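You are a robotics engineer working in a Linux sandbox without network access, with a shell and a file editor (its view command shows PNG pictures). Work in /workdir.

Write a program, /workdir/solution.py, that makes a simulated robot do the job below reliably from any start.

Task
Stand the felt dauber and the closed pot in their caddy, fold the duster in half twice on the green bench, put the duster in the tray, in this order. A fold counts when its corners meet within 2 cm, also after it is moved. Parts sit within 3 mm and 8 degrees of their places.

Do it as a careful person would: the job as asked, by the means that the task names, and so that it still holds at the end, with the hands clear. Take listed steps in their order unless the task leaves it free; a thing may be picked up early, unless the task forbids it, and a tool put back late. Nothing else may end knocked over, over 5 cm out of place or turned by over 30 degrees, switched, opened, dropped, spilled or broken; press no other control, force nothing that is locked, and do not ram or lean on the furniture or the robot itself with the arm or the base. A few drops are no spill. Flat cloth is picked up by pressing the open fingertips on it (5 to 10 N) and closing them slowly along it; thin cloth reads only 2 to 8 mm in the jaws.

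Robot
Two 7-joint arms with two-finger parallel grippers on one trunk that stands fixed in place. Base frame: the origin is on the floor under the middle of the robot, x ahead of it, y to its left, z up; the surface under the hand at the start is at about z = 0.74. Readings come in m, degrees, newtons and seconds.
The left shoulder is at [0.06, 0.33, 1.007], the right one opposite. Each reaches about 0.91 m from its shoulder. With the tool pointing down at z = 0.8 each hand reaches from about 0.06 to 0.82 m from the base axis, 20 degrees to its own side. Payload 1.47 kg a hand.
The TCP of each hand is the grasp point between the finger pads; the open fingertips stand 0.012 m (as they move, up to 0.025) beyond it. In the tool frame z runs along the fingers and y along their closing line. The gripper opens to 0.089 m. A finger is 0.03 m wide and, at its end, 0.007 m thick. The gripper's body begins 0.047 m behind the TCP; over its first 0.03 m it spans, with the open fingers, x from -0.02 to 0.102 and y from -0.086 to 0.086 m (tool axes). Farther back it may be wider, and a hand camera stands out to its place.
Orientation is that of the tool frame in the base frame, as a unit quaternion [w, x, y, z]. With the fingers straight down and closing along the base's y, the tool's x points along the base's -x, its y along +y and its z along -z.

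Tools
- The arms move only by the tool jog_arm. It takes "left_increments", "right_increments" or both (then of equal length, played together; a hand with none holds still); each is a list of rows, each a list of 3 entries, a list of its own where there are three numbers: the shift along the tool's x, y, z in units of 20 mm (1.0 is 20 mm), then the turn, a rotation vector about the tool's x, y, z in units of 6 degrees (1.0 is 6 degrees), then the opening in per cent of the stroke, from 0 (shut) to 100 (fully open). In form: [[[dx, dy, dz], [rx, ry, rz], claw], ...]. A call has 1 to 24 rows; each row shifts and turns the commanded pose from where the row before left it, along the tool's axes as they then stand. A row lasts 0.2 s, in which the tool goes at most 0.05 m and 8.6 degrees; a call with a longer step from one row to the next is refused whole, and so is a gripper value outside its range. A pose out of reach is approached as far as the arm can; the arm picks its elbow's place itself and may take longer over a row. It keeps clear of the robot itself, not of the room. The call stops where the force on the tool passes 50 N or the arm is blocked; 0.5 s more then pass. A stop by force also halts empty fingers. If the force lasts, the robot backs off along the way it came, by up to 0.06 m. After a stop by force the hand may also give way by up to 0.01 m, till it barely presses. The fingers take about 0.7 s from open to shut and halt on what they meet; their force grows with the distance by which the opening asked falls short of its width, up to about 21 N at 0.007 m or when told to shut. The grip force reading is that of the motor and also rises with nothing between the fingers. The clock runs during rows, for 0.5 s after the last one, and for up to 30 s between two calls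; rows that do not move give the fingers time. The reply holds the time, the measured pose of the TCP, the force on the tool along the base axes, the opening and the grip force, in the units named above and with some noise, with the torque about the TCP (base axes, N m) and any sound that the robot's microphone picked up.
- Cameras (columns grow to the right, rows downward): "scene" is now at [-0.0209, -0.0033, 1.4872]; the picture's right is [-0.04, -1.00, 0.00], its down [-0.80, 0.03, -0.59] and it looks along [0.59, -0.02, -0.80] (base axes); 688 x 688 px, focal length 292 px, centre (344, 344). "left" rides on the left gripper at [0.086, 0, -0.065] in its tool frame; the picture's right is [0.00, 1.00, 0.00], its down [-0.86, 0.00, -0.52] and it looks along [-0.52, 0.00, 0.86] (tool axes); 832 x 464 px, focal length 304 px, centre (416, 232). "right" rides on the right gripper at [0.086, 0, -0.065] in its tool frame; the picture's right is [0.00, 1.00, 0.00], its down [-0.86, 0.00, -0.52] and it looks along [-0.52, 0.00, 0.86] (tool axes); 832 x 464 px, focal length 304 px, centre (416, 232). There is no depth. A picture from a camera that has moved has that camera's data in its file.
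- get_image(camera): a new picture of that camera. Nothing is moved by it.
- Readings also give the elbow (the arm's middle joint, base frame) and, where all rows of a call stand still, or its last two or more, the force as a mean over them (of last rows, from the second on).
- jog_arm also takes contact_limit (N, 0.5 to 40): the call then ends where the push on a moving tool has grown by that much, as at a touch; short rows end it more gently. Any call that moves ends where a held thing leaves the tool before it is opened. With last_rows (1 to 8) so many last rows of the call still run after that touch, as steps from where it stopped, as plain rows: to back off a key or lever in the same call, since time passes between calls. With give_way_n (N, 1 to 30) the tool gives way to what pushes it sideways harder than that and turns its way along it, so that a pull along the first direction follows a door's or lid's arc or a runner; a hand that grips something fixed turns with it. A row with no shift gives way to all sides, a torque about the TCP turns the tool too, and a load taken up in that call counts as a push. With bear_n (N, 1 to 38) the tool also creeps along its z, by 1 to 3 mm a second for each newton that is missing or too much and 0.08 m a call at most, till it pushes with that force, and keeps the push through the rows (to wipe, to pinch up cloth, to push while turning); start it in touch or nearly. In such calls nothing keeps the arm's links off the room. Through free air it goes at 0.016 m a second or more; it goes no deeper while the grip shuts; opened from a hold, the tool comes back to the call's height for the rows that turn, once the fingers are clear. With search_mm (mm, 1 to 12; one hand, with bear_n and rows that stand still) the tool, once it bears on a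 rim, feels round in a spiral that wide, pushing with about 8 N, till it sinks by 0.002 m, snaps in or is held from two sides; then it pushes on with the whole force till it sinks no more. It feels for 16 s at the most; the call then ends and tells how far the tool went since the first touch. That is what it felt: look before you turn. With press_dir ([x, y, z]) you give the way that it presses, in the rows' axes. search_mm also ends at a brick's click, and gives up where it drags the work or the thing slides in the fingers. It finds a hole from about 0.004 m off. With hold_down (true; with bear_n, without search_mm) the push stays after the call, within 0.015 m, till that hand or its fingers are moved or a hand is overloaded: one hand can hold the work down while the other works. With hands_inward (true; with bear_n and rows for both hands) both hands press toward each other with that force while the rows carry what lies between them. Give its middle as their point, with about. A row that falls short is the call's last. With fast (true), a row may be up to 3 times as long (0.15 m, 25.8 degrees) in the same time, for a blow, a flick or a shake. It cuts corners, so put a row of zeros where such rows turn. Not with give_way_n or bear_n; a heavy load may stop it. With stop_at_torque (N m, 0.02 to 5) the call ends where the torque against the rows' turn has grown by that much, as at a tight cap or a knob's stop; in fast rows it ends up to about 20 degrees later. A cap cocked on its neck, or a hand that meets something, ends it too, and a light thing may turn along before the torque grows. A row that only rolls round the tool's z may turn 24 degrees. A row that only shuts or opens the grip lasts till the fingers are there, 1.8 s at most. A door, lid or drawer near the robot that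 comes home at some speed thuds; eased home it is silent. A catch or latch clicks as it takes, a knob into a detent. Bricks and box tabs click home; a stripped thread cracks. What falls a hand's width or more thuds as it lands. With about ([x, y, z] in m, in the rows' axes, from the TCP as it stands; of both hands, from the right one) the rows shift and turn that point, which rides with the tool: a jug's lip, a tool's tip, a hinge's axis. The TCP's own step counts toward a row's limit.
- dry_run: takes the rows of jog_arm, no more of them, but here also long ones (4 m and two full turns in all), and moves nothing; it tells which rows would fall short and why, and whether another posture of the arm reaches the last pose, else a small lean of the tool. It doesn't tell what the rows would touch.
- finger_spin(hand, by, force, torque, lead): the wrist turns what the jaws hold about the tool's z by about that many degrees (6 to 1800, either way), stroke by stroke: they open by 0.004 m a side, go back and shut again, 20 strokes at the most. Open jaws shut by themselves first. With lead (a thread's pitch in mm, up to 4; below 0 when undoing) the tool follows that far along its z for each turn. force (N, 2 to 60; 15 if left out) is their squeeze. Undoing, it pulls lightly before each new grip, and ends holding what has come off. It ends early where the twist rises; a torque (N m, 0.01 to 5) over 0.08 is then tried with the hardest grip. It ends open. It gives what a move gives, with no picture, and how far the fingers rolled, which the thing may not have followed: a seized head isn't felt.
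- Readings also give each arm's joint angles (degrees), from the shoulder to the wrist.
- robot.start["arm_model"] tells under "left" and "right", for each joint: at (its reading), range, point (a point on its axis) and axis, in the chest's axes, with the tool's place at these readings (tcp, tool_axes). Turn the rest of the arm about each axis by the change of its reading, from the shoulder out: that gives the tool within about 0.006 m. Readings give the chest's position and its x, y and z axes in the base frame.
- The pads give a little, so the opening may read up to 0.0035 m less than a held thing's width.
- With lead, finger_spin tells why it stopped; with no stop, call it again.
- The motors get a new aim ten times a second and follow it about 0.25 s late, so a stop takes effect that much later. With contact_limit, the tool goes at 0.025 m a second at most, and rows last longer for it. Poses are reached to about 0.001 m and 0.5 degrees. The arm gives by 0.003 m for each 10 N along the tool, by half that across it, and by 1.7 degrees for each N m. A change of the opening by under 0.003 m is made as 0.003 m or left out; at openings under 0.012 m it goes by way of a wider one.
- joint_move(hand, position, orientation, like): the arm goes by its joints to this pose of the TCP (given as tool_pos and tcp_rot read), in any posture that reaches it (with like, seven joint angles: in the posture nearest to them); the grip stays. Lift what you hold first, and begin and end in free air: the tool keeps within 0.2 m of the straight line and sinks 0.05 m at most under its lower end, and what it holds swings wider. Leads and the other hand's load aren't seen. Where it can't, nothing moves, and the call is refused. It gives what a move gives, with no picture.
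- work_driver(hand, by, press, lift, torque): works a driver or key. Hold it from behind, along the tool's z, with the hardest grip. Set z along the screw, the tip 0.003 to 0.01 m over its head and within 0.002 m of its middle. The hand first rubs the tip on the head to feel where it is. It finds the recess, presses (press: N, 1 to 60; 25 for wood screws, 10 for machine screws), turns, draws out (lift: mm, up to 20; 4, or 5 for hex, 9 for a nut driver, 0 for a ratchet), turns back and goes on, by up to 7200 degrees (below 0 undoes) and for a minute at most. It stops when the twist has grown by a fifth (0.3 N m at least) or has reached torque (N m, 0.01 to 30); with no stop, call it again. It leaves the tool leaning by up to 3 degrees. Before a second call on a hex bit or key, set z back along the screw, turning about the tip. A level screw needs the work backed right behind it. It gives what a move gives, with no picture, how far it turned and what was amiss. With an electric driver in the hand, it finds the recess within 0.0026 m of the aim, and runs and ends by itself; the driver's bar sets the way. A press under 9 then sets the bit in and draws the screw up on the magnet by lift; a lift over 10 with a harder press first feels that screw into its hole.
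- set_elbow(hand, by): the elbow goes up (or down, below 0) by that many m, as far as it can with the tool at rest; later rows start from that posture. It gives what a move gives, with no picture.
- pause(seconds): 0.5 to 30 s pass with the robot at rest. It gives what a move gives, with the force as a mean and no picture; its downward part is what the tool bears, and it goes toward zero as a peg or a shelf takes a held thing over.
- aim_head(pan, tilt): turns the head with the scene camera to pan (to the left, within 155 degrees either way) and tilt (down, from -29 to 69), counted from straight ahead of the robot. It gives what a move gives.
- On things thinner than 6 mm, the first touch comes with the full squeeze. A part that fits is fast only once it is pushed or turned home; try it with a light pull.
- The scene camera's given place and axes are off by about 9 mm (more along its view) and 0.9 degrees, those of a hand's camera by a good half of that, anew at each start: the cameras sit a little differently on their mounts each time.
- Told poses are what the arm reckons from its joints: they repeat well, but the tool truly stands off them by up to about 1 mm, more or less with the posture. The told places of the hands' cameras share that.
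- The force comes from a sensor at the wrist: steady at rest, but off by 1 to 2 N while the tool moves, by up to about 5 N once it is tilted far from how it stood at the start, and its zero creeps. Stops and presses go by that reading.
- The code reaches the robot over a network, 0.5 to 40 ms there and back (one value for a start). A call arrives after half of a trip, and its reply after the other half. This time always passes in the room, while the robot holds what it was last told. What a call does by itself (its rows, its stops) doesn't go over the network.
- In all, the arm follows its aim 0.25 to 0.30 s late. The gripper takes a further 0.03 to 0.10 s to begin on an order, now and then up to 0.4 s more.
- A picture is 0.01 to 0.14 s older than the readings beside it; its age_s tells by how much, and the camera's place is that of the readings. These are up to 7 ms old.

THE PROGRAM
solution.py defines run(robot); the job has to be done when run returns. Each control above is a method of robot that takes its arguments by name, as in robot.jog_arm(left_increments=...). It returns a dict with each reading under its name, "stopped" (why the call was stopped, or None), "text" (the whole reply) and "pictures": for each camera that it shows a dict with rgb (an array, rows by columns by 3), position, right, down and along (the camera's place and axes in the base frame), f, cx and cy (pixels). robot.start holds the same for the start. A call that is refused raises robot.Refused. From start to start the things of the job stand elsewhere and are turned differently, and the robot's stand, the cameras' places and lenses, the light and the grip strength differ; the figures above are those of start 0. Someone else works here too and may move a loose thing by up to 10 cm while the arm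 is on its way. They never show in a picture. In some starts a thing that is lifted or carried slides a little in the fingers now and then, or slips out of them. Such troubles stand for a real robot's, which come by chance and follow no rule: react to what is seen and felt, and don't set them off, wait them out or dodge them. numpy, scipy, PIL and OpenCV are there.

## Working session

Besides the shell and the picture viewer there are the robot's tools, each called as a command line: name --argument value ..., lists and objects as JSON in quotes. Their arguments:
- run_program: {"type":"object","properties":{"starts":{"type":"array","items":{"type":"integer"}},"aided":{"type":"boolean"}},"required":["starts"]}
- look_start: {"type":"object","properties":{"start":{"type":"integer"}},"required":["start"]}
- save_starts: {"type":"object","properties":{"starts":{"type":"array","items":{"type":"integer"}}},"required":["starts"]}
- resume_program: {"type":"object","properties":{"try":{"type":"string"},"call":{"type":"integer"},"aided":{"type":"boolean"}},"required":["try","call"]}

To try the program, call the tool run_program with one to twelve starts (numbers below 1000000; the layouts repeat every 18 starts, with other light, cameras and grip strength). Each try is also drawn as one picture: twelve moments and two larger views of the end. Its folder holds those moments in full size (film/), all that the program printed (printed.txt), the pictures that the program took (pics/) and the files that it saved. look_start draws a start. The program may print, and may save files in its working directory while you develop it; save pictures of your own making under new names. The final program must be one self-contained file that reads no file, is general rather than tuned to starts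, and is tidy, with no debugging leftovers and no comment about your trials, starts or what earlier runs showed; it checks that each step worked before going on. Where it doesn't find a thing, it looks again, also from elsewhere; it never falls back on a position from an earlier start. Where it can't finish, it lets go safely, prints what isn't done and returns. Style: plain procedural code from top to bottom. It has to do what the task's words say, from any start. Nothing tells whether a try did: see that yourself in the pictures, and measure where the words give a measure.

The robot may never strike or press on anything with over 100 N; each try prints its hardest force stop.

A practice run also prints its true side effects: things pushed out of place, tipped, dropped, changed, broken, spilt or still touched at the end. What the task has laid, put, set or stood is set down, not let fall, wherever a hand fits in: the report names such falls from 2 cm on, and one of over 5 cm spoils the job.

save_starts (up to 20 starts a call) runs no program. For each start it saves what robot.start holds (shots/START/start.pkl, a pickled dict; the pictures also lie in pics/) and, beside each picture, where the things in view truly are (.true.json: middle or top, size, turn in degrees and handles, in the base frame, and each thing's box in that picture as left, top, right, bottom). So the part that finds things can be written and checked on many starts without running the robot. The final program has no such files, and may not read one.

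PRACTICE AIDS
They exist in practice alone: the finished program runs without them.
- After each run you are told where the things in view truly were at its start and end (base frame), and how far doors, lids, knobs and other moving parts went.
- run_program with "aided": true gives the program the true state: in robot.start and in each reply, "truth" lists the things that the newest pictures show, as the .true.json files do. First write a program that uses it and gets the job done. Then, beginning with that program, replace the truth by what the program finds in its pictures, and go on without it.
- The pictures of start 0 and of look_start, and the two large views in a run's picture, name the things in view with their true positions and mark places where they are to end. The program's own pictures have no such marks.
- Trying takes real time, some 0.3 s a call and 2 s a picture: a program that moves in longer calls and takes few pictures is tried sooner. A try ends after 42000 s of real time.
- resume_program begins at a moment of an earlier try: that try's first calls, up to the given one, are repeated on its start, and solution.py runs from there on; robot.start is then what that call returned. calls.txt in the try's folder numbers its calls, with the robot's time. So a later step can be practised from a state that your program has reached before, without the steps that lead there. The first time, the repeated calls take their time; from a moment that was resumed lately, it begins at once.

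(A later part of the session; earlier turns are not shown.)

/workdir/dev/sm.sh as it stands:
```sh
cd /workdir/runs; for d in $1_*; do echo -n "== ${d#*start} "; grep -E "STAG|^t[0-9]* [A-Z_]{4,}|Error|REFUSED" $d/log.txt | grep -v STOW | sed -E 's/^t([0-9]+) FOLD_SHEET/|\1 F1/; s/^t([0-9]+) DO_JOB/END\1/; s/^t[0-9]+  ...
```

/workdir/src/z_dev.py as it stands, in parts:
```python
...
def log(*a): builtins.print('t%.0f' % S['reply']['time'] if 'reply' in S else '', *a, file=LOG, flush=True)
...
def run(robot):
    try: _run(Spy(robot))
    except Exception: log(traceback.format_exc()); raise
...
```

run_program --starts '[274,275,276,277,278,279,280,281,282,283,286,289]' --aided true

```text
start 274: the program ran to its end; ended at 1122 s after 590 calls; force stops 0; side effects: none; picture: runs/181_start274/film.png
truly, at the start (base frame, m): caddy middle [0.518, -0.281, 0.748], turned -90.0 degrees; turned pot middle [0.507, -0.072, 0.759], turned 168.0 degrees; turned lid middle [0.422, -0.22, 0.756], turned -19.0 degrees; felt dauber middle [0.38, -0.342, 0.767], turned 67.0 degrees; duster middle [0.518, 0.073, 0.76], its own corners [[0.546, 0.123, 0.741], [0.608, 0.043, 0.754], [0.413, 0.011, 0.741], [0.496, 0.153, 0.742]], 26% lying open; green bench top [0.69, -0.37, 0.74], turned -180.0 degrees; tray top [0.699, -0.222, 0.745], turned -75.0 degrees; maple pillar middle [0.462, -0.423, 0.822], turned -90.0 degrees; maple pillar middle [0.462, -0.471, 0.822], turned -90.0 degrees; maple pillar middle [0.462, -0.519, 0.822], turned -90.0 degrees; red candle middle [0.408, -0.423, 0.78], turned -90.0 degrees; maple pillar middle [0.462, -0.567, 0.822], turned -90.0 degrees; red candle middle [0.408, -0.471, 0.78], turned -90.0 degrees;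 vane wheel middle [0.628, -0.48, 0.763], turned -90.0 degrees; pillar rack middle [0.435, -0.495, 0.752], turned -90.0 degrees; red candle middle [0.408, -0.519, 0.78], turned -90.0 degrees
truly, at the end (base frame, m): caddy middle [0.517, -0.281, 0.748], turned -91.0 degrees; turned pot middle [0.518, -0.253, 0.763], turned 167.0 degrees; turned lid middle [0.518, -0.253, 0.79], turned -16.0 degrees; felt dauber middle [0.516, -0.324, 0.771], turned 66.0 degrees; duster middle [0.495, 0.063, 0.741], its own corners [[0.633, -0.103, 0.741], [0.615, 0.166, 0.741], [0.353, 0.232, 0.741], [0.381, -0.058, 0.741]], 97% lying open; green bench top [0.69, -0.37, 0.74], turned -180.0 degrees; tray top [0.699, -0.222, 0.745], turned -75.0 degrees; maple pillar middle [0.462, -0.567, 0.822], turned -90.0 degrees; maple pillar middle [0.462, -0.519, 0.822], turned -90.0 degrees; maple pillar middle [0.462, -0.471, 0.822], turned -90.0 degrees; maple pillar middle [0.462, -0.423, 0.822], turned -90.0 degrees; red candle middle [0.408, -0.567, 0.78], turned -90.0 degrees; red candle middle [0.408, -0.519, 0.78], turned -90.0 degrees; turned tree middle [0.408, -0.646, 0.783], turned -90.0 degrees; red candle middle [0.408, -0.471, 0.78], turned -90.0 degrees; turned tree middle [0.408, -0.693, 0.783], turned -90.0 degrees
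truly, parts that move: postal carton back bottom flap turns from 90 (shut) to 0 (open) degrees: 0 at the start, 0 to 0 on the way, 0 at the end; postal carton back wall turns from 90 (shut) to 0 (open) degrees: 178 at the start, 178 to 178 on the way, 178 at the end; postal carton back top flap turns from 90 (shut) to 0 (open) degrees: 0 at the start, 0 to 0 on the way, 0 at the end; postal carton front bottom flap turns from 90 (shut) to 0 (open) degrees: 0 at the start, 0 to 0 on the way, 0 at the end; postal carton left bottom flap turns from 90 (shut) to 0 (open) degrees: 0 at the start, 0 to 0 on the way, 0 at the end; postal carton left wall turns from 90 (shut) to 0 (open) degrees: 2 at the start, 2 to 2 on the way, 2 at the end; postal carton left top flap turns from 90 (shut) to 0 (open) degrees: 0 at the start, 0 to 0 on the way, 0 at the end
Not done: time.

start 275: the program ran to its end; ended at 117 s after 100 calls; force stops 0; side effects: none; picture: runs/181_start275/film.png
truly, at the start (base frame, m): caddy middle [0.511, -0.266, 0.748], turned -82.0 degrees; turned pot middle [0.378, -0.12, 0.759], turned 31.0 degrees; turned lid middle [0.373, -0.261, 0.756], turned -38.0 degrees; felt dauber middle [0.516, -0.116, 0.767], turned -38.0 degrees; duster middle [0.598, 0.041, 0.76], its own corners [[0.625, 0.08, 0.742], [0.69, 0.018, 0.755], [0.502, -0.021, 0.741], [0.567, 0.115, 0.742]], 26% lying open; green bench top [0.69, -0.37, 0.74], turned 180.0 degrees; tray top [0.707, -0.244, 0.745], turned -70.0 degrees; maple pillar middle [0.462, -0.423, 0.822], turned -90.0 degrees; red candle middle [0.408, -0.423, 0.78], turned -90.0 degrees; maple pillar middle [0.462, -0.471, 0.822], turned -90.0 degrees; red candle middle [0.408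, -0.471, 0.78], turned -90.0 degrees; maple pillar middle [0.462, -0.519, 0.822], turned -90.0 degrees; red candle middle [0.408, -0.519, 0.78], turned -90.0 degrees; pillar rack middle [0.435, -0.495, 0.752], turned -90.0 degrees; maple pillar middle [0.462, -0.567, 0.822], turned -90.0 degrees; red candle middle [0.408, -0.567, 0.78], turned -90.0 degrees
truly, at the end (base frame, m): caddy middle [0.511, -0.266, 0.748], turned -82.0 degrees; turned pot middle [0.378, -0.12, 0.759], turned 31.0 degrees; turned lid middle [0.373, -0.261, 0.756], turned -38.0 degrees; felt dauber middle [0.507, -0.254, 0.762], turned 126.0 degrees; duster middle [0.598, 0.041, 0.76], its own corners [[0.625, 0.08, 0.742], [0.69, 0.018, 0.755], [0.502, -0.021, 0.741], [0.567, 0.115, 0.742]], 26% lying open; green bench top [0.69, -0.37, 0.74], turned 180.0 degrees; tray top [0.707, -0.244, 0.745], turned -70.0 degrees; maple pillar middle [0.462, -0.567, 0.822], turned -90.0 degrees; maple pillar middle [0.462, -0.519, 0.822], turned -90.0 degrees; maple pillar middle [0.462, -0.471, 0.822], turned -90.0 degrees; maple pillar middle [0.462, -0.423, 0.822], turned -90.0 degrees; red candle middle [0.408, -0.567, 0.78], turned -90.0 degrees; red candle middle [0.408, -0.519, 0.78], turned -90.0 degrees; turned tree middle [0.408, -0.646, 0.783], turned -90.0 degrees; red candle middle [0.408, -0.471, 0.78], turned -90.0 degrees; turned tree middle [0.408, -0.693, 0.783], turned -90.0 degrees
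truly, parts that move: postal carton right bottom flap turns from 90 (shut) to 0 (open) degrees: -0 at the start, -0 to -0 on the way, -0 at the end; postal carton back bottom flap turns from 90 (shut) to 0 (open) degrees: 0 at the start, 0 to 0 on the way, 0 at the end; postal carton right wall turns from 90 (shut) to 0 (open) degrees: 2 at the start, 2 to 2 on the way, 2 at the end; postal carton back wall turns from 90 (shut) to 0 (open) degrees: 178 at the start, 178 to 178 on the way, 178 at the end; postal carton back top flap turns from 90 (shut) to 0 (open) degrees: 0 at the start, 0 to 0 on the way, 0 at the end; postal carton front bottom flap turns from 90 (shut) to 0 (open) degrees: 0 at the start, 0 to 0 on the way, 0 at the end; postal carton left bottom flap turns from 90 (shut) to 0 (open) degrees: 0 at the start, 0 to 0 on the way, 0 at the end; postal carton left wall turns from 90 (shut) to 0 (open) degrees: 2 at the start, 2 to 2 on the way, 2 at the end
Not done: the dauber is not in its place, and the steps after that are left.

start 276: the program ran to its end; ended at 994 s after 521 calls; force stops 0; side effects: none; picture: runs/181_start276/film.png
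truly, at the start (base frame, m): caddy middle [0.502, -0.127, 0.748], turned -113.0 degrees; turned pot middle [0.394, -0.167, 0.759], turned 98.0 degrees; turned lid middle [0.402, -0.294, 0.756], turned -164.0 degrees; felt dauber middle [0.409, -0.109, 0.767], turned 7.0 degrees; duster middle [0.532, 0.132, 0.764], its own corners [[0.552, 0.165, 0.74], [0.623, 0.13, 0.757], [0.443, 0.057, 0.742], [0.479, 0.193, 0.741]], 25% lying open; green bench top [0.69, -0.32, 0.74], turned 180.0 degrees; tray top [0.704, -0.176, 0.745], turned -94.0 degrees; maple pillar middle [0.462, -0.373, 0.822], turned -90.0 degrees; maple pillar middle [0.462, -0.421, 0.822], turned -90.0 degrees; red candle middle [0.408, -0.373, 0.78], turned -90.0 degrees; red candle middle [0.408, -0.421, 0.78], turned -90.0 degrees; maple pillar middle [0.462, -0.469, 0.822], turned -90.0 degrees; red candle middle [0.408, -0.469, 0.78], turned -90.0 degrees; pillar rack middle [0.435, -0.445, 0.752], turned -90.0 degrees; maple pillar middle [0.462, -0.517, 0.822], turned -90.0 degrees; red candle middle [0.408, -0.517, 0.78], turned -90.0 degrees
truly, at the end (base frame, m): caddy middle [0.5, -0.126, 0.748], turned -113.0 degrees; turned pot middle [0.511, -0.1, 0.763], turned 98.0 degrees; turned lid middle [0.511, -0.1, 0.79], turned -168.0 degrees; felt dauber middle [0.484, -0.166, 0.771], turned 8.0 degrees; duster middle [0.719, -0.217, 0.753], its own corners [[0.805, -0.198, 0.781], [0.81, -0.204, 0.777], [0.801, -0.198, 0.784], [0.804, -0.199, 0.782]], 23% lying open; green bench top [0.69, -0.32, 0.74], turned 180.0 degrees; tray top [0.704, -0.176, 0.745], turned -94.0 degrees; maple pillar middle [0.462, -0.517, 0.822], turned -90.0 degrees; maple pillar middle [0.462, -0.469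, 0.822], turned -90.0 degrees; maple pillar middle [0.462, -0.421, 0.822], turned -90.0 degrees; turned tree middle [0.408, -0.596, 0.783], turned -90.0 degrees; red candle middle [0.408, -0.517, 0.78], turned -90.0 degrees; turned tree middle [0.408, -0.643, 0.783], turned -90.0 degrees; red candle middle [0.408, -0.469, 0.78], turned -90.0 degrees; fan shaft middle [0.408, -0.784, 0.825], turned -90.0 degrees; maple pillar middle [0.462, -0.373, 0.822], turned -90.0 degrees
truly, parts that move: postal carton right bottom flap turns from 90 (shut) to 0 (open) degrees: -0 at the start, -0 to -0 on the way, -0 at the end; postal carton back bottom flap turns from 90 (shut) to 0 (open) degrees: 0 at the start, 0 to 0 on the way, 0 at the end; postal carton right wall turns from 90 (shut) to 0 (open) degrees: 2 at the start, 2 to 2 on the way, 2 at the end; postal carton back wall turns from 90 (shut) to 0 (open) degrees: 178 at the start, 178 to 178 on the way, 178 at the end; postal carton right top flap turns from 90 (shut) to 0 (open) degrees: -0 at the start, -0 to -0 on the way, -0 at the end; postal carton back top flap turns from 90 (shut) to 0 (open) degrees: 0 at the start, 0 to 0 on the way, 0 at the end; postal carton front bottom flap turns from 90 (shut) to 0 (open) degrees: 0 at the start, 0 to 0 on the way, 0 at the end; postal carton left bottom flap turns from 90 (shut) to 0 (open) degrees: 0 at the start, 0 to 0 on the way, 0 at the end
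Not done: time.

start 277: the program ran to its end; ended at 551 s after 308 calls; force stops 0; side effects: none; picture: runs/181_start277/film.png
truly, at the start (base frame, m): caddy middle [0.339, -0.058, 0.748], turned 94.0 degrees; turned pot middle [0.253, -0.005, 0.759], turned 162.0 degrees; turned lid middle [0.343, -0.228, 0.756], turned 124.0 degrees; felt dauber middle [0.246, -0.236, 0.767], turned 8.0 degrees; duster middle [0.428, 0.191, 0.76], its own corners [[0.462, 0.236, 0.741], [0.516, 0.152, 0.756], [0.332, 0.146, 0.741], [0.406, 0.27, 0.742]], 26% lying open; green bench top [0.54, -0.27, 0.74], turned 180.0 degrees; tray top [0.563, -0.161, 0.745], turned -93.0 degrees; maple pillar middle [0.312, -0.323, 0.822], turned -90.0 degrees; maple pillar middle [0.312, -0.371, 0.822], turned -90.0 degrees; tray middle [0.563, -0.161, 0.755], turned -93.0 degrees; maple pillar middle [0.312, -0.419, 0.822], turned -90.0 degrees; red candle middle [0.258, -0.323, 0.78], turned -90.0 degrees; vane wheel middle [0.478, -0.38, 0.763], turned -90.0 degrees; red candle middle [0.258, -0.371, 0.78], turned -90.0 degrees; maple pillar middle [0.312, -0.467, 0.822], turned -90.0 degrees; pillar rack middle [0.285, -0.395, 0.752], turned -90.0 degrees
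truly, at the end (base frame, m): caddy middle [0.34, -0.057, 0.748], turned 94.0 degrees; turned pot middle [0.342, -0.084, 0.763], turned 166.0 degrees; turned lid middle [0.342, -0.084, 0.79], turned 124.0 degrees; felt dauber middle [0.337, -0.014, 0.771], turned 12.0 degrees; duster middle [0.59, -0.21, 0.755], its own corners [[0.666, -0.184, 0.788], [0.684, -0.216, 0.785], [0.682, -0.211, 0.791], [0.667, -0.184, 0.788]], 22% lying open; green bench top [0.54, -0.27, 0.74], turned 180.0 degrees; tray top [0.563, -0.161, 0.745], turned -93.0 degrees; maple pillar middle [0.312, -0.467, 0.822], turned -90.0 degrees; red tape gun middle [0.404, 0.5, 0.769], turned 0.0 degrees; maple pillar middle [0.312, -0.419, 0.822], turned -90.0 degrees; pyramid base middle [0.445, -0.59, 0.755], turned -90.0 degrees; fan shaft middle [0.258, -0.734, 0.825], turned -90.0 degrees; turned tree middle [0.258, -0.546, 0.783], turned -90.0 degrees; turned tree middle [0.258, -0.593, 0.783], turned -90.0 degrees; maple pillar middle [0.312, -0.371, 0.822], turned -90.0 degrees; turned tree middle [0.258, -0.64, 0.783], turned -90.0 degrees
truly, parts that move: postal carton right wall turns from 90 (shut) to 0 (open) degrees: 2 at the start, 2 to 2 on the way, 2 at the end; postal carton back wall turns from 90 (shut) to 0 (open) degrees: 178 at the start, 178 to 178 on the way, 178 at the end; postal carton back top flap turns from 90 (shut) to 0 (open) degrees: 0 at the start, 0 to 0 on the way, 0 at the end; postal carton right bottom flap turns from 90 (shut) to 0 (open) degrees: -0 at the start, -0 to -0 on the way, -0 at the end; postal carton back bottom flap turns from 90 (shut) to 0 (open) degrees: 0 at the start, 0 to 0 on the way, 0 at the end; postal carton left wall turns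 from 90 (shut) to 0 (open) degrees: 2 at the start, 2 to 2 on the way, 2 at the end; postal carton left top flap turns from 90 (shut) to 0 (open) degrees: 0 at the start, 0 to 0 on the way, 0 at the end
Not done: time.

start 278: the program ran to its end; ended at 512 s after 293 calls; force stops 0; side effects: none; picture: runs/181_start278/film.png
truly, at the start (base frame, m): caddy middle [0.555, -0.335, 0.748], turned -90.0 degrees; turned pot middle [0.569, -0.099, 0.759], turned 23.0 degrees; turned lid middle [0.452, -0.361, 0.756], turned -164.0 degrees; felt dauber middle [0.513, -0.217, 0.767], turned -41.0 degrees; duster middle [0.57, 0.064, 0.757], its own corners [[0.614, 0.089, 0.741], [0.664, 0.023, 0.756], [0.46, 0.037, 0.741], [0.566, 0.152, 0.741]], 29% lying open; green bench top [0.74, -0.42, 0.74], turned 180.0 degrees; tray top [0.739, -0.306, 0.745], turned -83.0 degrees; maple pillar middle [0.512, -0.473, 0.822], turned -90.0 degrees; red candle middle [0.458, -0.473, 0.78], turned -90.0 degrees; maple pillar middle [0.512, -0.521, 0.822], turned -90.0 degrees; red tape gun middle [0.604, 0.35, 0.769], turned 0.0 degrees; red candle middle [0.458, -0.521, 0.78], turned -90.0 degrees; maple pillar middle [0.512, -0.569, 0.822], turned -90.0 degrees; red candle middle [0.458, -0.569, 0.78], turned -90.0 degrees
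truly, at the end (base frame, m): caddy middle [0.557, -0.335, 0.748], turned -90.0 degrees; turned pot middle [0.558, -0.307, 0.763], turned 23.0 degrees; turned lid middle [0.558, -0.307, 0.79], turned -165.0 degrees; felt dauber middle [0.557, -0.378, 0.771], turned -41.0 degrees; duster middle [0.763, -0.344, 0.754], its own corners [[0.841, -0.308, 0.782], [0.843, -0.315, 0.777], [0.842, -0.313, 0.776], [0.843, -0.307, 0.782]], 24% lying open; green bench top [0.74, -0.42, 0.74], turned 180.0 degrees; tray top [0.739, -0.306, 0.745], turned -83.0 degrees; maple pillar middle [0.512, -0.569, 0.822], turned -90.0 degrees; maple pillar middle [0.512, -0.521, 0.822], turned -90.0 degrees; maple pillar middle [0.512, -0.617, 0.822], turned -90.0 degrees; maple pillar middle [0.512, -0.473, 0.822], turned -90.0 degrees; red candle middle [0.458, -0.569, 0.78], turned -90.0 degrees; red candle middle [0.458, -0.521, 0.78], turned -90.0 degrees; red candle middle [0.458, -0.617, 0.78], turned -90.0 degrees; red candle middle [0.458, -0.473, 0.78], turned -90.0 degrees; turned tree middle [0.458, -0.696, 0.783], turned -90.0 degrees
truly, parts that move: postal carton right bottom flap turns from 90 (shut) to 0 (open) degrees: -0 at the start, -0 to -0 on the way, -0 at the end; postal carton back bottom flap turns from 90 (shut) to 0 (open) degrees: 0 at the start, 0 to 0 on the way, 0 at the end; postal carton right wall turns from 90 (shut) to 0 (open) degrees: 2 at the start, 2 to 2 on the way, 2 at the end; postal carton back wall turns from 90 (shut) to 0 (open) degrees: 178 at the start, 178 to 178 on the way, 178 at the end; postal carton front bottom flap turns from 90 (shut) to 0 (open) degrees: 0 at the start, 0 to 0 on the way, 0 at the end; postal carton left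 bottom flap turns from 90 (shut) to 0 (open) degrees: 0 at the start, 0 to 0 on the way, 0 at the end; postal carton left wall turns from 90 (shut) to 0 (open) degrees: 2 at the start, 2 to 2 on the way, 2 at the end; postal carton back top flap turns from 90 (shut) to 0 (open) degrees: 0 at the start, 0 to 0 on the way, 0 at the end
Not done: time.

start 279: the program ran to its end; ended at 909 s after 487 calls; force stops 0; side effects: none; picture: runs/181_start279/film.png
truly, at the start (base frame, m): caddy middle [0.55, -0.15, 0.748], turned -90.0 degrees; turned pot middle [0.454, -0.072, 0.759], turned 52.0 degrees; turned lid middle [0.629, 0.04, 0.756], turned -150.0 degrees; felt dauber middle [0.463, -0.211, 0.767], turned 125.0 degrees; duster middle [0.57, 0.16, 0.759], its own corners [[0.598, 0.207, 0.743], [0.664, 0.144, 0.766], [0.479, 0.098, 0.741], [0.52, 0.248, 0.743]], 28% lying open; green bench top [0.74, -0.27, 0.74], turned 180.0 degrees; tray top [0.726, -0.149, 0.745], turned -101.0 degrees; maple pillar middle [0.512, -0.323, 0.822], turned -90.0 degrees; maple pillar middle [0.512, -0.371, 0.822], turned -90.0 degrees; maple pillar middle [0.512, -0.419, 0.822], turned -90.0 degrees; red candle middle [0.458, -0.323, 0.78], turned -90.0 degrees; vane wheel middle [0.678, -0.38, 0.763], turned -90.0 degrees; maple pillar middle [0.512, -0.467, 0.822], turned -90.0 degrees; red candle middle [0.458, -0.371, 0.78], turned -90.0 degrees; tray middle [0.726, -0.149, 0.755], turned -101.0 degrees; pillar rack middle [0.485, -0.395, 0.752], turned -90.0 degrees
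truly, at the end (base frame, m): caddy middle [0.551, -0.151, 0.748], turned -90.0 degrees; turned pot middle [0.551, -0.124, 0.763], turned 52.0 degrees; turned lid middle [0.552, -0.124, 0.79], turned -148.0 degrees; felt dauber middle [0.551, -0.194, 0.771], turned 124.0 degrees; duster middle [0.732, -0.162, 0.748], its own corners [[0.677, -0.075, 0.746], [0.679, -0.072, 0.753], [0.677, -0.073, 0.753], [0.676, -0.074, 0.746]], 25% lying open; green bench top [0.74, -0.27, 0.74], turned 180.0 degrees; tray top [0.726, -0.149, 0.745], turned -101.0 degrees; fan shaft middle [0.458, -0.734, 0.825], turned -90.0 degrees; maple pillar middle [0.512, -0.467, 0.822], turned -90.0 degrees; turned tree middle [0.458, -0.546, 0.783], turned -90.0 degrees; turned tree middle [0.458, -0.593, 0.783], turned -90.0 degrees; turned tree middle [0.458, -0.64, 0.783], turned -90.0 degrees; maple pillar middle [0.512, -0.419, 0.822], turned -90.0 degrees; red candle middle [0.458, -0.467, 0.78], turned -90.0 degrees; turned tree middle [0.458, -0.687, 0.783], turned -90.0 degrees; red candle middle [0.458, -0.419, 0.78], turned -90.0 degrees
truly, parts that move: postal carton back bottom flap turns from 90 (shut) to 0 (open) degrees: 0 at the start, 0 to 0 on the way, 0 at the end; postal carton back wall turns from 90 (shut) to 0 (open) degrees: 178 at the start, 178 to 178 on the way, 178 at the end; postal carton back top flap turns from 90 (shut) to 0 (open) degrees: 0 at the start, 0 to 0 on the way, 0 at the end; postal carton front bottom flap turns from 90 (shut) to 0 (open) degrees: 0 at the start, 0 to 0 on the way, 0 at the end
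Done.

start 280: the program ran to its end; ended at 949 s after 520 calls; force stops 0; side effects: none; picture: runs/181_start280/film.png
truly, at the start (base frame, m): caddy middle [0.469, -0.256, 0.748], turned -92.0 degrees; turned pot middle [0.392, -0.113, 0.759], turned -137.0 degrees; turned lid middle [0.342, -0.277, 0.756], turned -88.0 degrees; felt dauber middle [0.331, -0.351, 0.767], turned -37.0 degrees; duster middle [0.56, 0.101, 0.76], its own corners [[0.599, 0.137, 0.745], [0.66, 0.079, 0.76], [0.456, 0.049, 0.741], [0.549, 0.181, 0.743]], 28% lying open; green bench top [0.64, -0.37, 0.74], turned 180.0 degrees; tray top [0.647, -0.24, 0.745], turned -88.0 degrees; maple pillar middle [0.412, -0.423, 0.822], turned -90.0 degrees; maple pillar middle [0.412, -0.471, 0.822], turned -90.0 degrees; maple pillar middle [0.412, -0.519, 0.822], turned -90.0 degrees; red candle middle [0.358, -0.423, 0.78], turned -90.0 degrees; red candle middle [0.358, -0.471, 0.78], turned -90.0 degrees; maple pillar middle [0.412, -0.567, 0.822], turned -90.0 degrees; red candle middle [0.358, -0.519, 0.78], turned -90.0 degrees; pillar rack middle [0.385, -0.495, 0.752], turned -90.0 degrees; red candle middle [0.358, -0.567, 0.78], turned -90.0 degrees
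truly, at the end (base frame, m): caddy middle [0.469, -0.257, 0.748], turned -92.0 degrees; turned pot middle [0.47, -0.229, 0.763], turned -136.0 degrees; turned lid middle [0.47, -0.229, 0.79], turned -84.0 degrees; felt dauber middle [0.467, -0.301, 0.771], turned -37.0 degrees; duster middle [0.647, -0.263, 0.751], its own corners [[0.726, -0.208, 0.751], [0.741, -0.217, 0.759], [0.744, -0.215, 0.749], [0.715, -0.214, 0.763]], 25% lying open; green bench top [0.64, -0.37, 0.74], turned 180.0 degrees; tray top [0.647, -0.24, 0.745], turned -88.0 degrees; maple pillar middle [0.412, -0.567, 0.822], turned -90.0 degrees; maple pillar middle [0.412, -0.519, 0.822], turned -90.0 degrees; maple pillar middle [0.412, -0.471, 0.822], turned -90.0 degrees; maple pillar middle [0.412, -0.423, 0.822], turned -90.0 degrees; red candle middle [0.358, -0.567, 0.78], turned -90.0 degrees; red candle middle [0.358, -0.519, 0.78], turned -90.0 degrees; turned tree middle [0.358, -0.646, 0.783], turned -90.0 degrees; red candle middle [0.358, -0.471, 0.78], turned -90.0 degrees; postal carton back bottom flap middle [0.391, 0.6, 0.751], turned to 0.0 degrees (shut 90.0, open 0.0)
truly, parts that move: postal carton back bottom flap turns from 90 (shut) to 0 (open) degrees: 0 at the start, 0 to 0 on the way, 0 at the end; postal carton right bottom flap turns from 90 (shut) to 0 (open) degrees: -0 at the start, -0 to -0 on the way, -0 at the end; postal carton back wall turns from 90 (shut) to 0 (open) degrees: 178 at the start, 178 to 178 on the way, 178 at the end; postal carton right wall turns from 90 (shut) to 0 (open) degrees: 2 at the start, 2 to 2 on the way, 2 at the end; postal carton back top flap turns from 90 (shut) to 0 (open) degrees: 0 at the start, 0 to 0 on the way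, 0 at the end; postal carton front bottom flap turns from 90 (shut) to 0 (open) degrees: 0 at the start, 0 to 0 on the way, 0 at the end; postal carton left bottom flap turns from 90 (shut) to 0 (open) degrees: 0 at the start, 0 to 0 on the way, 0 at the end; postal carton left wall turns from 90 (shut) to 0 (open) degrees: 2 at the start, 2 to 2 on the way, 2 at the end
Not done: time.

start 281: the program ran to its end; ended at 983 s after 502 calls; force stops 0; side effects: none; picture: runs/181_start281/film.png
truly, at the start (base frame, m): caddy middle [0.335, -0.141, 0.748], turned -95.0 degrees; turned pot middle [0.237, -0.301, 0.759], turned 61.0 degrees; turned lid middle [0.231, -0.189, 0.756], turned -128.0 degrees; felt dauber middle [0.345, -0.034, 0.767], turned 106.0 degrees; duster middle [0.373, 0.157, 0.758], its own corners [[0.406, 0.203, 0.741], [0.467, 0.12, 0.763], [0.27, 0.104, 0.741], [0.341, 0.233, 0.741]], 27% lying open; green bench top [0.54, -0.32, 0.74], turned 180.0 degrees; tray top [0.54, -0.164, 0.745], turned -68.0 degrees; maple pillar middle [0.312, -0.373, 0.822], turned -90.0 degrees; maple pillar middle [0.312, -0.421, 0.822], turned -90.0 degrees; vane wheel middle [0.478, -0.43, 0.763], turned -90.0 degrees; maple pillar middle [0.312, -0.469, 0.822], turned -90.0 degrees; maple pillar middle [0.312, -0.517, 0.822], turned -90.0 degrees; red candle middle [0.258, -0.373, 0.78], turned -90.0 degrees; red candle middle [0.258, -0.421, 0.78], turned -90.0 degrees; pillar rack middle [0.285, -0.445, 0.752], turned -90.0 degrees; red candle middle [0.258, -0.469, 0.78], turned -90.0 degrees
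truly, at the end (base frame, m): caddy middle [0.336, -0.142, 0.748], turned -96.0 degrees; turned pot middle [0.34, -0.114, 0.763], turned 61.0 degrees; turned lid middle [0.339, -0.115, 0.79], turned -128.0 degrees; felt dauber middle [0.331, -0.184, 0.771], turned 104.0 degrees; duster middle [0.509, 0.145, 0.744], its own corners [[0.666, 0.264, 0.75], [0.369, 0.285, 0.747], [0.359, 0.007, 0.746], [0.663, 0.024, 0.75]], 81% lying open; green bench top [0.54, -0.32, 0.74], turned 180.0 degrees; tray top [0.54, -0.164, 0.745], turned -68.0 degrees; maple pillar middle [0.312, -0.517, 0.822], turned -90.0 degrees; maple pillar middle [0.312, -0.469, 0.822], turned -90.0 degrees; maple pillar middle [0.312, -0.421, 0.822], turned -90.0 degrees; red tape gun middle [0.404, 0.45, 0.769], turned 0.0 degrees; pyramid base middle [0.445, -0.64, 0.755], turned -90.0 degrees; postal carton right wall middle [0.38, 0.62, 0.744], turned to 2.0 degrees (shut 90.0, open 0.0); postal carton back wall middle [0.38, 0.65, 0.751], turned to 178.0 degrees (shut 90.0, open 0.0); maple pillar middle [0.312, -0.373, 0.822], turned -90.0 degrees; postal carton back top flap middle [0.469, 0.65, 0.751], turned to 0.0 degrees (shut 90.0, open 0.0)
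truly, parts that move: postal carton right wall turns from 90 (shut) to 0 (open) degrees: 2 at the start, 2 to 2 on the way, 2 at the end; postal carton back wall turns from 90 (shut) to 0 (open) degrees: 178 at the start, 178 to 178 on the way, 178 at the end; postal carton back top flap turns from 90 (shut) to 0 (open) degrees: 0 at the start, 0 to 0 on the way, 0 at the end; postal carton right bottom flap turns from 90 (shut) to 0 (open) degrees: -0 at the start, -0 to -0 on the way, -0 at the end; postal carton back bottom flap turns from 90 (shut) to 0 (open) degrees: 0 at the start, 0 to 0 on the way, 0 at the end; postal carton left wall turns from 90 (shut) to 0 (open) degrees: 2 at the start, 2 to 2 on the way, 2 at the end; postal carton left top flap turns from 90 (shut) to 0 (open) degrees: 0 at the start, 0 to 0 on the way, 0 at the end; postal carton front bottom flap turns from 90 (shut) to 0 (open) degrees: 0 at the start, 0 to 0 on the way, 0 at the end
Not done: time.

start 282: the program ran to its end; ended at 458 s after 258 calls; force stops 0; side effects: none; picture: runs/181_start282/film.png
truly, at the start (base frame, m): caddy middle [0.362, -0.191, 0.748], turned -90.0 degrees; turned pot middle [0.374, -0.061, 0.759], turned 154.0 degrees; turned lid middle [0.27, -0.208, 0.756], turned 119.0 degrees; felt dauber middle [0.294, -0.285, 0.767], turned 69.0 degrees; duster middle [0.426, 0.143, 0.76], its own corners [[0.452, 0.2, 0.741], [0.522, 0.138, 0.761], [0.326, 0.075, 0.741], [0.396, 0.222, 0.741]], 27% lying open; green bench top [0.54, -0.32, 0.74], turned -180.0 degrees; tray top [0.555, -0.215, 0.745], turned -93.0 degrees; maple pillar middle [0.312, -0.421, 0.822], turned -90.0 degrees; vane wheel middle [0.478, -0.43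, 0.763], turned -90.0 degrees; maple pillar middle [0.312, -0.373, 0.822], turned -90.0 degrees; maple pillar middle [0.312, -0.469, 0.822], turned -90.0 degrees; maple pillar middle [0.312, -0.517, 0.822], turned -90.0 degrees; pillar rack middle [0.285, -0.445, 0.752], turned -90.0 degrees; red candle middle [0.258, -0.373, 0.78], turned -90.0 degrees; tray middle [0.555, -0.215, 0.755], turned -93.0 degrees; pyramid base middle [0.445, -0.64, 0.755], turned -90.0 degrees
truly, at the end (base frame, m): caddy middle [0.362, -0.19, 0.748], turned -90.0 degrees; turned pot middle [0.362, -0.162, 0.763], turned 154.0 degrees; turned lid middle [0.362, -0.162, 0.79], turned 120.0 degrees; felt dauber middle [0.362, -0.233, 0.771], turned 68.0 degrees; duster middle [0.561, -0.242, 0.751], its own corners [[0.638, -0.204, 0.752], [0.654, -0.223, 0.778], [0.654, -0.219, 0.776], [0.646, -0.201, 0.753]], 26% lying open; green bench top [0.54, -0.32, 0.74], turned -180.0 degrees; tray top [0.555, -0.215, 0.745], turned -93.0 degrees; maple pillar middle [0.312, -0.517, 0.822], turned -90.0 degrees; maple pillar middle [0.312, -0.469, 0.822], turned -90.0 degrees; maple pillar middle [0.312, -0.421, 0.822], turned -90.0 degrees; red tape gun middle [0.404, 0.45, 0.769], turned 0.0 degrees; pyramid base middle [0.445, -0.64, 0.755], turned -90.0 degrees; maple pillar middle [0.312, -0.373, 0.822], turned -90.0 degrees; postal carton back wall middle [0.38, 0.65, 0.751], turned to 178.0 degrees (shut 90.0, open 0.0); turned tree middle [0.258, -0.596, 0.783], turned -90.0 degrees; postal carton back top flap middle [0.469, 0.65, 0.751], turned to 0.0 degrees (shut 90.0, open 0.0)
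truly, parts that move: postal carton right top flap turns from 90 (shut) to 0 (open) degrees: -0 at the start, -0 to -0 on the way, -0 at the end; postal carton back wall turns from 90 (shut) to 0 (open) degrees: 178 at the start, 178 to 178 on the way, 178 at the end; postal carton back top flap turns from 90 (shut) to 0 (open) degrees: 0 at the start, 0 to 0 on the way, 0 at the end; postal carton right bottom flap turns from 90 (shut) to 0 (open) degrees: -0 at the start, -0 to -0 on the way, -0 at the end; postal carton back bottom flap turns from 90 (shut) to 0 (open) degrees: 0 at the start, 0 to 0 on the way, 0 at the end; postal carton left wall turns from 90 (shut) to 0 (open) degrees: 2 at the start, 2 to 2 on the way, 2 at the end; postal carton left top flap turns from 90 (shut) to 0 (open) degrees: 0 at the start, 0 to 0 on the way, 0 at the end
Not done: time.

start 283: the program ran to its end; ended at 437 s after 249 calls; force stops 0; side effects: none; picture: runs/181_start283/film.png
truly, at the start (base frame, m): caddy middle [0.362, -0.254, 0.748], turned -96.0 degrees; turned pot middle [0.344, -0.103, 0.759], turned 115.0 degrees; turned lid middle [0.254, -0.158, 0.756], turned -43.0 degrees; felt dauber middle [0.276, -0.243, 0.767], turned -179.0 degrees; duster middle [0.339, 0.118, 0.756], its own corners [[0.386, 0.133, 0.741], [0.436, 0.072, 0.763], [0.235, 0.087, 0.741], [0.288, 0.209, 0.741]], 29% lying open; green bench top [0.54, -0.32, 0.74], turned 180.0 degrees; tray top [0.554, -0.174, 0.745], turned -108.0 degrees; maple pillar middle [0.312, -0.373, 0.822], turned -90.0 degrees; maple pillar middle [0.312, -0.421, 0.822], turned -90.0 degrees; maple pillar middle [0.312, -0.469, 0.822], turned -90.0 degrees; maple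 pillar middle [0.312, -0.517, 0.822], turned -90.0 degrees; red candle middle [0.258, -0.373, 0.78], turned -90.0 degrees; red candle middle [0.258, -0.421, 0.78], turned -90.0 degrees; red candle middle [0.258, -0.469, 0.78], turned -90.0 degrees; vane wheel middle [0.478, -0.43, 0.763], turned -90.0 degrees; pillar rack middle [0.285, -0.445, 0.752], turned -90.0 degrees
truly, at the end (base frame, m): caddy middle [0.363, -0.253, 0.748], turned -96.0 degrees; turned pot middle [0.367, -0.225, 0.763], turned 115.0 degrees; turned lid middle [0.367, -0.225, 0.79], turned -43.0 degrees; felt dauber middle [0.359, -0.296, 0.771], turned 180.0 degrees; duster middle [0.57, -0.174, 0.748], its own corners [[0.543, -0.074, 0.749], [0.541, -0.075, 0.746], [0.543, -0.08, 0.747], [0.537, -0.07, 0.746]], 26% lying open; green bench top [0.54, -0.32, 0.74], turned 180.0 degrees; tray top [0.554, -0.174, 0.745], turned -108.0 degrees; maple pillar middle [0.312, -0.517, 0.822], turned -90.0 degrees; maple pillar middle [0.312, -0.469, 0.822], turned -90.0 degrees; maple pillar middle [0.312, -0.421, 0.822], turned -90.0 degrees; red tape gun middle [0.404, 0.45, 0.769], turned 0.0 degrees; pyramid base middle [0.445, -0.64, 0.755], turned -90.0 degrees; maple pillar middle [0.312, -0.373, 0.822], turned -90.0 degrees; postal carton back wall middle [0.38, 0.65, 0.751], turned to 178.0 degrees (shut 90.0, open 0.0); turned tree middle [0.258, -0.596, 0.783], turned -90.0 degrees; postal carton back top flap middle [0.469, 0.65, 0.751], turned to 0.0 degrees (shut 90.0, open 0.0)
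truly, parts that move: postal carton right wall turns from 90 (shut) to 0 (open) degrees: 2 at the start, 2 to 2 on the way, 2 at the end; postal carton back wall turns from 90 (shut) to 0 (open) degrees: 178 at the start, 178 to 178 on the way, 178 at the end; postal carton back top flap turns from 90 (shut) to 0 (open) degrees: 0 at the start, 0 to 0 on the way, 0 at the end; postal carton back bottom flap turns from 90 (shut) to 0 (open) degrees: 0 at the start, 0 to 0 on the way, 0 at the end; postal carton left wall turns from 90 (shut) to 0 (open) degrees: 2 at the start, 2 to 2 on the way, 2 at the end; postal carton left top flap turns from 90 (shut) to 0 (open) degrees: 0 at the start, 0 to 0 on the way, 0 at the end; postal carton front bottom flap turns from 90 (shut) to 0 (open) degrees: 0 at the start, 0 to 0 on the way, 0 at the end; postal carton left bottom flap turns from 90 (shut) to 0 (open) degrees: 0 at the start, 0 to 0 on the way, 0 at the end
Done.

start 286: the program ran to its end; ended at 493 s after 278 calls; force stops 0; side effects: none; picture: runs/181_start286/film.png
truly, at the start (base frame, m): caddy middle [0.443, -0.146, 0.748], turned -100.0 degrees; turned pot middle [0.346, -0.168, 0.759], turned 165.0 degrees; turned lid middle [0.419, -0.015, 0.756], turned 44.0 degrees; felt dauber middle [0.394, -0.253, 0.767], turned -131.0 degrees; duster middle [0.442, 0.207, 0.754], its own corners [[0.511, 0.195, 0.742], [0.531, 0.154, 0.761], [0.318, 0.185, 0.741], [0.442, 0.3, 0.741]], 30% lying open; green bench top [0.64, -0.27, 0.74], turned 180.0 degrees; tray top [0.642, -0.118, 0.745], turned -76.0 degrees; maple pillar middle [0.412, -0.323, 0.822], turned -90.0 degrees; maple pillar middle [0.412, -0.371, 0.822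], turned -90.0 degrees; maple pillar middle [0.412, -0.419, 0.822], turned -90.0 degrees; red candle middle [0.358, -0.323, 0.78], turned -90.0 degrees; red candle middle [0.358, -0.371, 0.78], turned -90.0 degrees; maple pillar middle [0.412, -0.467, 0.822], turned -90.0 degrees; red candle middle [0.358, -0.419, 0.78], turned -90.0 degrees; pillar rack middle [0.385, -0.395, 0.752], turned -90.0 degrees; vane wheel middle [0.578, -0.38, 0.763], turned -90.0 degrees
truly, at the end (base frame, m): caddy middle [0.443, -0.146, 0.748], turned -99.0 degrees; turned pot middle [0.448, -0.118, 0.763], turned 165.0 degrees; turned lid middle [0.448, -0.118, 0.79], turned 44.0 degrees; felt dauber middle [0.436, -0.188, 0.771], turned -131.0 degrees; duster middle [0.663, -0.143, 0.752], its own corners [[0.731, -0.079, 0.759], [0.735, -0.078, 0.758], [0.733, -0.076, 0.759], [0.733, -0.071, 0.763]], 24% lying open; green bench top [0.64, -0.27, 0.74], turned 180.0 degrees; tray top [0.642, -0.118, 0.745], turned -76.0 degrees; maple pillar middle [0.412, -0.467, 0.822], turned -90.0 degrees; fan shaft middle [0.358, -0.734, 0.825], turned -90.0 degrees; maple pillar middle [0.412, -0.419, 0.822], turned -90.0 degrees; turned tree middle [0.358, -0.546, 0.783], turned -90.0 degrees; turned tree middle [0.358, -0.593, 0.783], turned -90.0 degrees; turned tree middle [0.358, -0.64, 0.783], turned -90.0 degrees; red candle middle [0.358, -0.467, 0.78], turned -90.0 degrees; maple pillar middle [0.412, -0.371, 0.822], turned -90.0 degrees; turned tree middle [0.358, -0.687, 0.783], turned -90.0 degrees
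truly, parts that move: postal carton back bottom flap turns from 90 (shut) to 0 (open) degrees: 0 at the start, 0 to 0 on the way, 0 at the end; postal carton back wall turns from 90 (shut) to 0 (open) degrees: 178 at the start, 178 to 178 on the way, 178 at the end; postal carton back top flap turns from 90 (shut) to 0 (open) degrees: 0 at the start, 0 to 0 on the way, 0 at the end; postal carton front bottom flap turns from 90 (shut) to 0 (open) degrees: 0 at the start, 0 to 0 on the way, 0 at the end; postal carton left bottom flap turns from 90 (shut) to 0 (open) degrees: 0 at the start, 0 to 0 on the way, 0 at the end
Not done: time.

start 289: the program ran to its end; ended at 422 s after 243 calls; force stops 0; side effects: none; picture: runs/181_start289/film.png
truly, at the start (base frame, m): caddy middle [0.397, -0.249, 0.748], turned -96.0 degrees; turned pot middle [0.304, -0.088, 0.759], turned -106.0 degrees; turned lid middle [0.295, -0.236, 0.756], turned -151.0 degrees; felt dauber middle [0.398, -0.358, 0.767], turned 32.0 degrees; duster middle [0.403, 0.031, 0.756], its own corners [[0.436, 0.053, 0.741], [0.491, -0.007, 0.764], [0.294, -0.011, 0.741], [0.383, 0.107, 0.741]], 26% lying open; green bench top [0.59, -0.37, 0.74], turned 180.0 degrees; tray top [0.581, -0.246, 0.745], turned -82.0 degrees; maple pillar middle [0.362, -0.423, 0.822], turned -90.0 degrees; maple pillar middle [0.362, -0.471, 0.822], turned -90.0 degrees; red candle middle [0.308, -0.423, 0.78], turned -90.0 degrees; maple pillar middle [0.362, -0.519, 0.822], turned -90.0 degrees; red candle middle [0.308, -0.471, 0.78], turned -90.0 degrees; tray middle [0.581, -0.246, 0.755], turned -82.0 degrees; maple pillar middle [0.362, -0.567, 0.822], turned -90.0 degrees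; red candle middle [0.308, -0.519, 0.78], turned -90.0 degrees; pillar rack middle [0.335, -0.495, 0.752], turned -90.0 degrees
truly, at the end (base frame, m): caddy middle [0.397, -0.25, 0.748], turned -95.0 degrees; turned pot middle [0.4, -0.222, 0.763], turned -105.0 degrees; turned lid middle [0.399, -0.222, 0.79], turned -150.0 degrees; felt dauber middle [0.393, -0.293, 0.771], turned 32.0 degrees; duster middle [0.605, -0.278, 0.752], its own corners [[0.677, -0.22, 0.772], [0.68, -0.238, 0.773], [0.679, -0.235, 0.766], [0.678, -0.218, 0.773]], 24% lying open; green bench top [0.59, -0.37, 0.74], turned 180.0 degrees; tray top [0.581, -0.246, 0.745], turned -82.0 degrees; maple pillar middle [0.362, -0.567, 0.822], turned -90.0 degrees; maple pillar middle [0.362, -0.519, 0.822], turned -90.0 degrees; maple pillar middle [0.362, -0.471, 0.822], turned -90.0 degrees; maple pillar middle [0.362, -0.423, 0.822], turned -90.0 degrees; red candle middle [0.308, -0.567, 0.78], turned -90.0 degrees; red candle middle [0.308, -0.519, 0.78], turned -90.0 degrees; postal carton back wall middle [0.43, 0.6, 0.751], turned to 178.0 degrees (shut 90.0, open 0.0); turned tree middle [0.308, -0.646, 0.783], turned -90.0 degrees; red candle middle [0.308, -0.471, 0.78], turned -90.0 degrees
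truly, parts that move: postal carton back wall turns from 90 (shut) to 0 (open) degrees: 178 at the start, 178 to 178 on the way, 178 at the end; postal carton back bottom flap turns from 90 (shut) to 0 (open) degrees: 0 at the start, 0 to 0 on the way, 0 at the end; postal carton back top flap turns from 90 (shut) to 0 (open) degrees: 0 at the start, 0 to 0 on the way, 0 at the end; postal carton front bottom flap turns from 90 (shut) to 0 (open) degrees: 0 at the start, 0 to 0 on the way, 0 at the end; postal carton left wall turns from 90 (shut) to 0 (open) degrees: 2 at the start, 2 to 2 on the way, 2 at the end; postal carton left bottom flap turns from 90 (shut) to 0 (open) degrees: 0 at the start, 0 to 0 on the way, 0 at the end; postal carton left top flap turns from 90 (shut) to 0 (open) degrees: 0 at the start, 0 to 0 on the way, 0 at the end
Not done: time.
```

```bash
cd /workdir/dev; sh sm.sh 181; cat tl.py
```

```text
== 274 S S S S S O S S 
== 275 END112 the dauber is not in its place, and the steps after that are left 
== 276 S S S O S S S |835 F1 STRIPg16,27 EDGE42 8.5>6.4 F2 BEFOREg34 CHECKg30 E15 (15 1)g30 EDGE50 3.2>3.2 DRAW_IN CHECKg13 E50 (35 -35)g13 FORCED LAY False gap 13 
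== 277 S S |396 F1 STRIPg7,8 EDGE42 7.3>7.3 F2 BEFOREg23 CHECKg23 E6 (-5 3)g23 EDGE50 3.6>3.6 DRAW_IN CHECKg37 LAY False 
== 278 S S S |376 F1 STRIPg2,3 EDGE42 6.5>6.5 F2 BEFOREg10 CHECKg10 E7 (-5 4)g10 EDGE50 6.5>6.5 DRAW_IN CHECKg9 FORCED LAY False gap 9 
== 279 S S S O S S |782 F1 STRIPg3,5 EDGE42 8.0>4.3 F2 BEFOREg18 CHECKg11 E6 (6 0)g11 EDGE50 2.8>2.8 DRAW_IN CHECKg8 E6 (1 -6)g8 LAY True END904 gap 8 
== 280 S S S O S |766 F1 STRIPg19,22 EDGE42 8.5>4.4 F2 BEFOREg30 CHECKg23 E29 (-9 27)g23 IRON CHECKg22 E26 (-9 24)g22 FORCED EDGE50 3.0>3.0 DRAW_IN CHECKg32 E19 (19 3)g32 LAY False gap 32 
== 281 S S S S S S S O S |969 F1 
== 282 S S |310 F1 STRIPg4,7 EDGE42 8.5>7.9 F2 BEFOREg12 CHECKg8 E5 (-0 5)g8 EDGE50 2.3>2.3 DRAW_IN CHECKg36 LAY False 
== 283 S S |319 F1 STRIPg5,5 EDGE42 7.7>7.7 F2 BEFOREg14 CHECKg14 E6 (-4 4)g14 EDGE50 5.5>5.5 DRAW_IN CHECKg12 E6 (0 -6)g12 LAY True END433 gap 12 
== 286 S S |328 F1 STRIPg1,8 EDGE42 7.6>7.6 F2 BEFOREg9 CHECKg10 E5 (5 -0)g10 EDGE50 3.2>3.2 DRAW_IN CHECKg9 E9 (8 -3)g9 LAY False gap 9 
== 289 S S |272 F1 STRIPg5,6 EDGE42 6.5>6.5 F2 BEFOREg22 CHECKg21 E6 (-6 -1)g21 EDGE50 5.6>5.6 DRAW_IN CHECKg20 E31 (24 -20)g20 LAY False gap 20 
# tl.py RUN START:k,k-k ... chosen tiles of dbg.jpg
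import sys,cv2,numpy as np
T=[]
for a in sys.argv[2:]:
    s,ks=a.split(':'); im=cv2.imread('/workdir/runs/%s_start%s/dbg.jpg'%(sys.argv[1],s))
    for part in ks.split(','):
        r=[int(v) for v in part.split('-')]
        for k in range(r[0],r[-1]+1):
            t=im[k//6*300:k//6*300+300,k%6*300:k%6*300+300].copy()
            if t.shape[0]==300 and t.any(): t=cv2.convertScaleAbs(t,alpha=1.25); cv2.putText(t,'%s:%d'%(s,k),(4,294),0,0.55,(0,255,255),1); T.append(t)
T+=[T[0]*0]*(-len(T)%6)
cv2.imwrite('/workdir/dev/v.jpg',np.vstack([np.hstack(T[i:i+6]) for i in range(0,len(T),6)]))
```

```bash
cd /workdir/dev; cat > last.py <<'E'
# last.py RUN N : the last N looks of each start
import sys,glob,re,subprocess
a=[]
for d in sorted(glob.glob('/workdir/runs/%s_*'%sys.argv[1])):
    L=open(d+'/log.txt').read(); n=len(re.findall(r'^t\d+ T ',L,re.M))
    if 'DRAW_IN' in L: a.append('%s:%d-%d'%(d.split('start')[1],n-int(sys.argv[2]),n-1))
subprocess.run(['python3','tl.py',sys.argv[1]]+a)
E
python3 last.py 181 2; grep -hE "SHORT|STOP" ../runs/181_*/log.txt | cut -c1-140 | tail -20
```

```text
t53   STOP jog_arm stopped in row 7 (right hand): the held thing left the tool; the commanded pose is now the measured one
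t208   STOP jog_arm stopped in row 4 (left hand): the held thing left the tool; the commanded pose is now the measured one
t26   STOP jog_arm stopped in row 13 (right hand): the held thing left the tool; the commanded pose is now the measured one
t301   STOP jog_arm stopped in row 9 (left hand): the arm was blocked; the commanded pose is now the measured one
t152   STOP jog_arm stopped in row 4 (right hand): the held thing left the tool; the commanded pose is now the measured one
t951   STOP jog_arm stopped in row 4 (left hand): the held thing left the tool; the commanded pose is now the measured one
```

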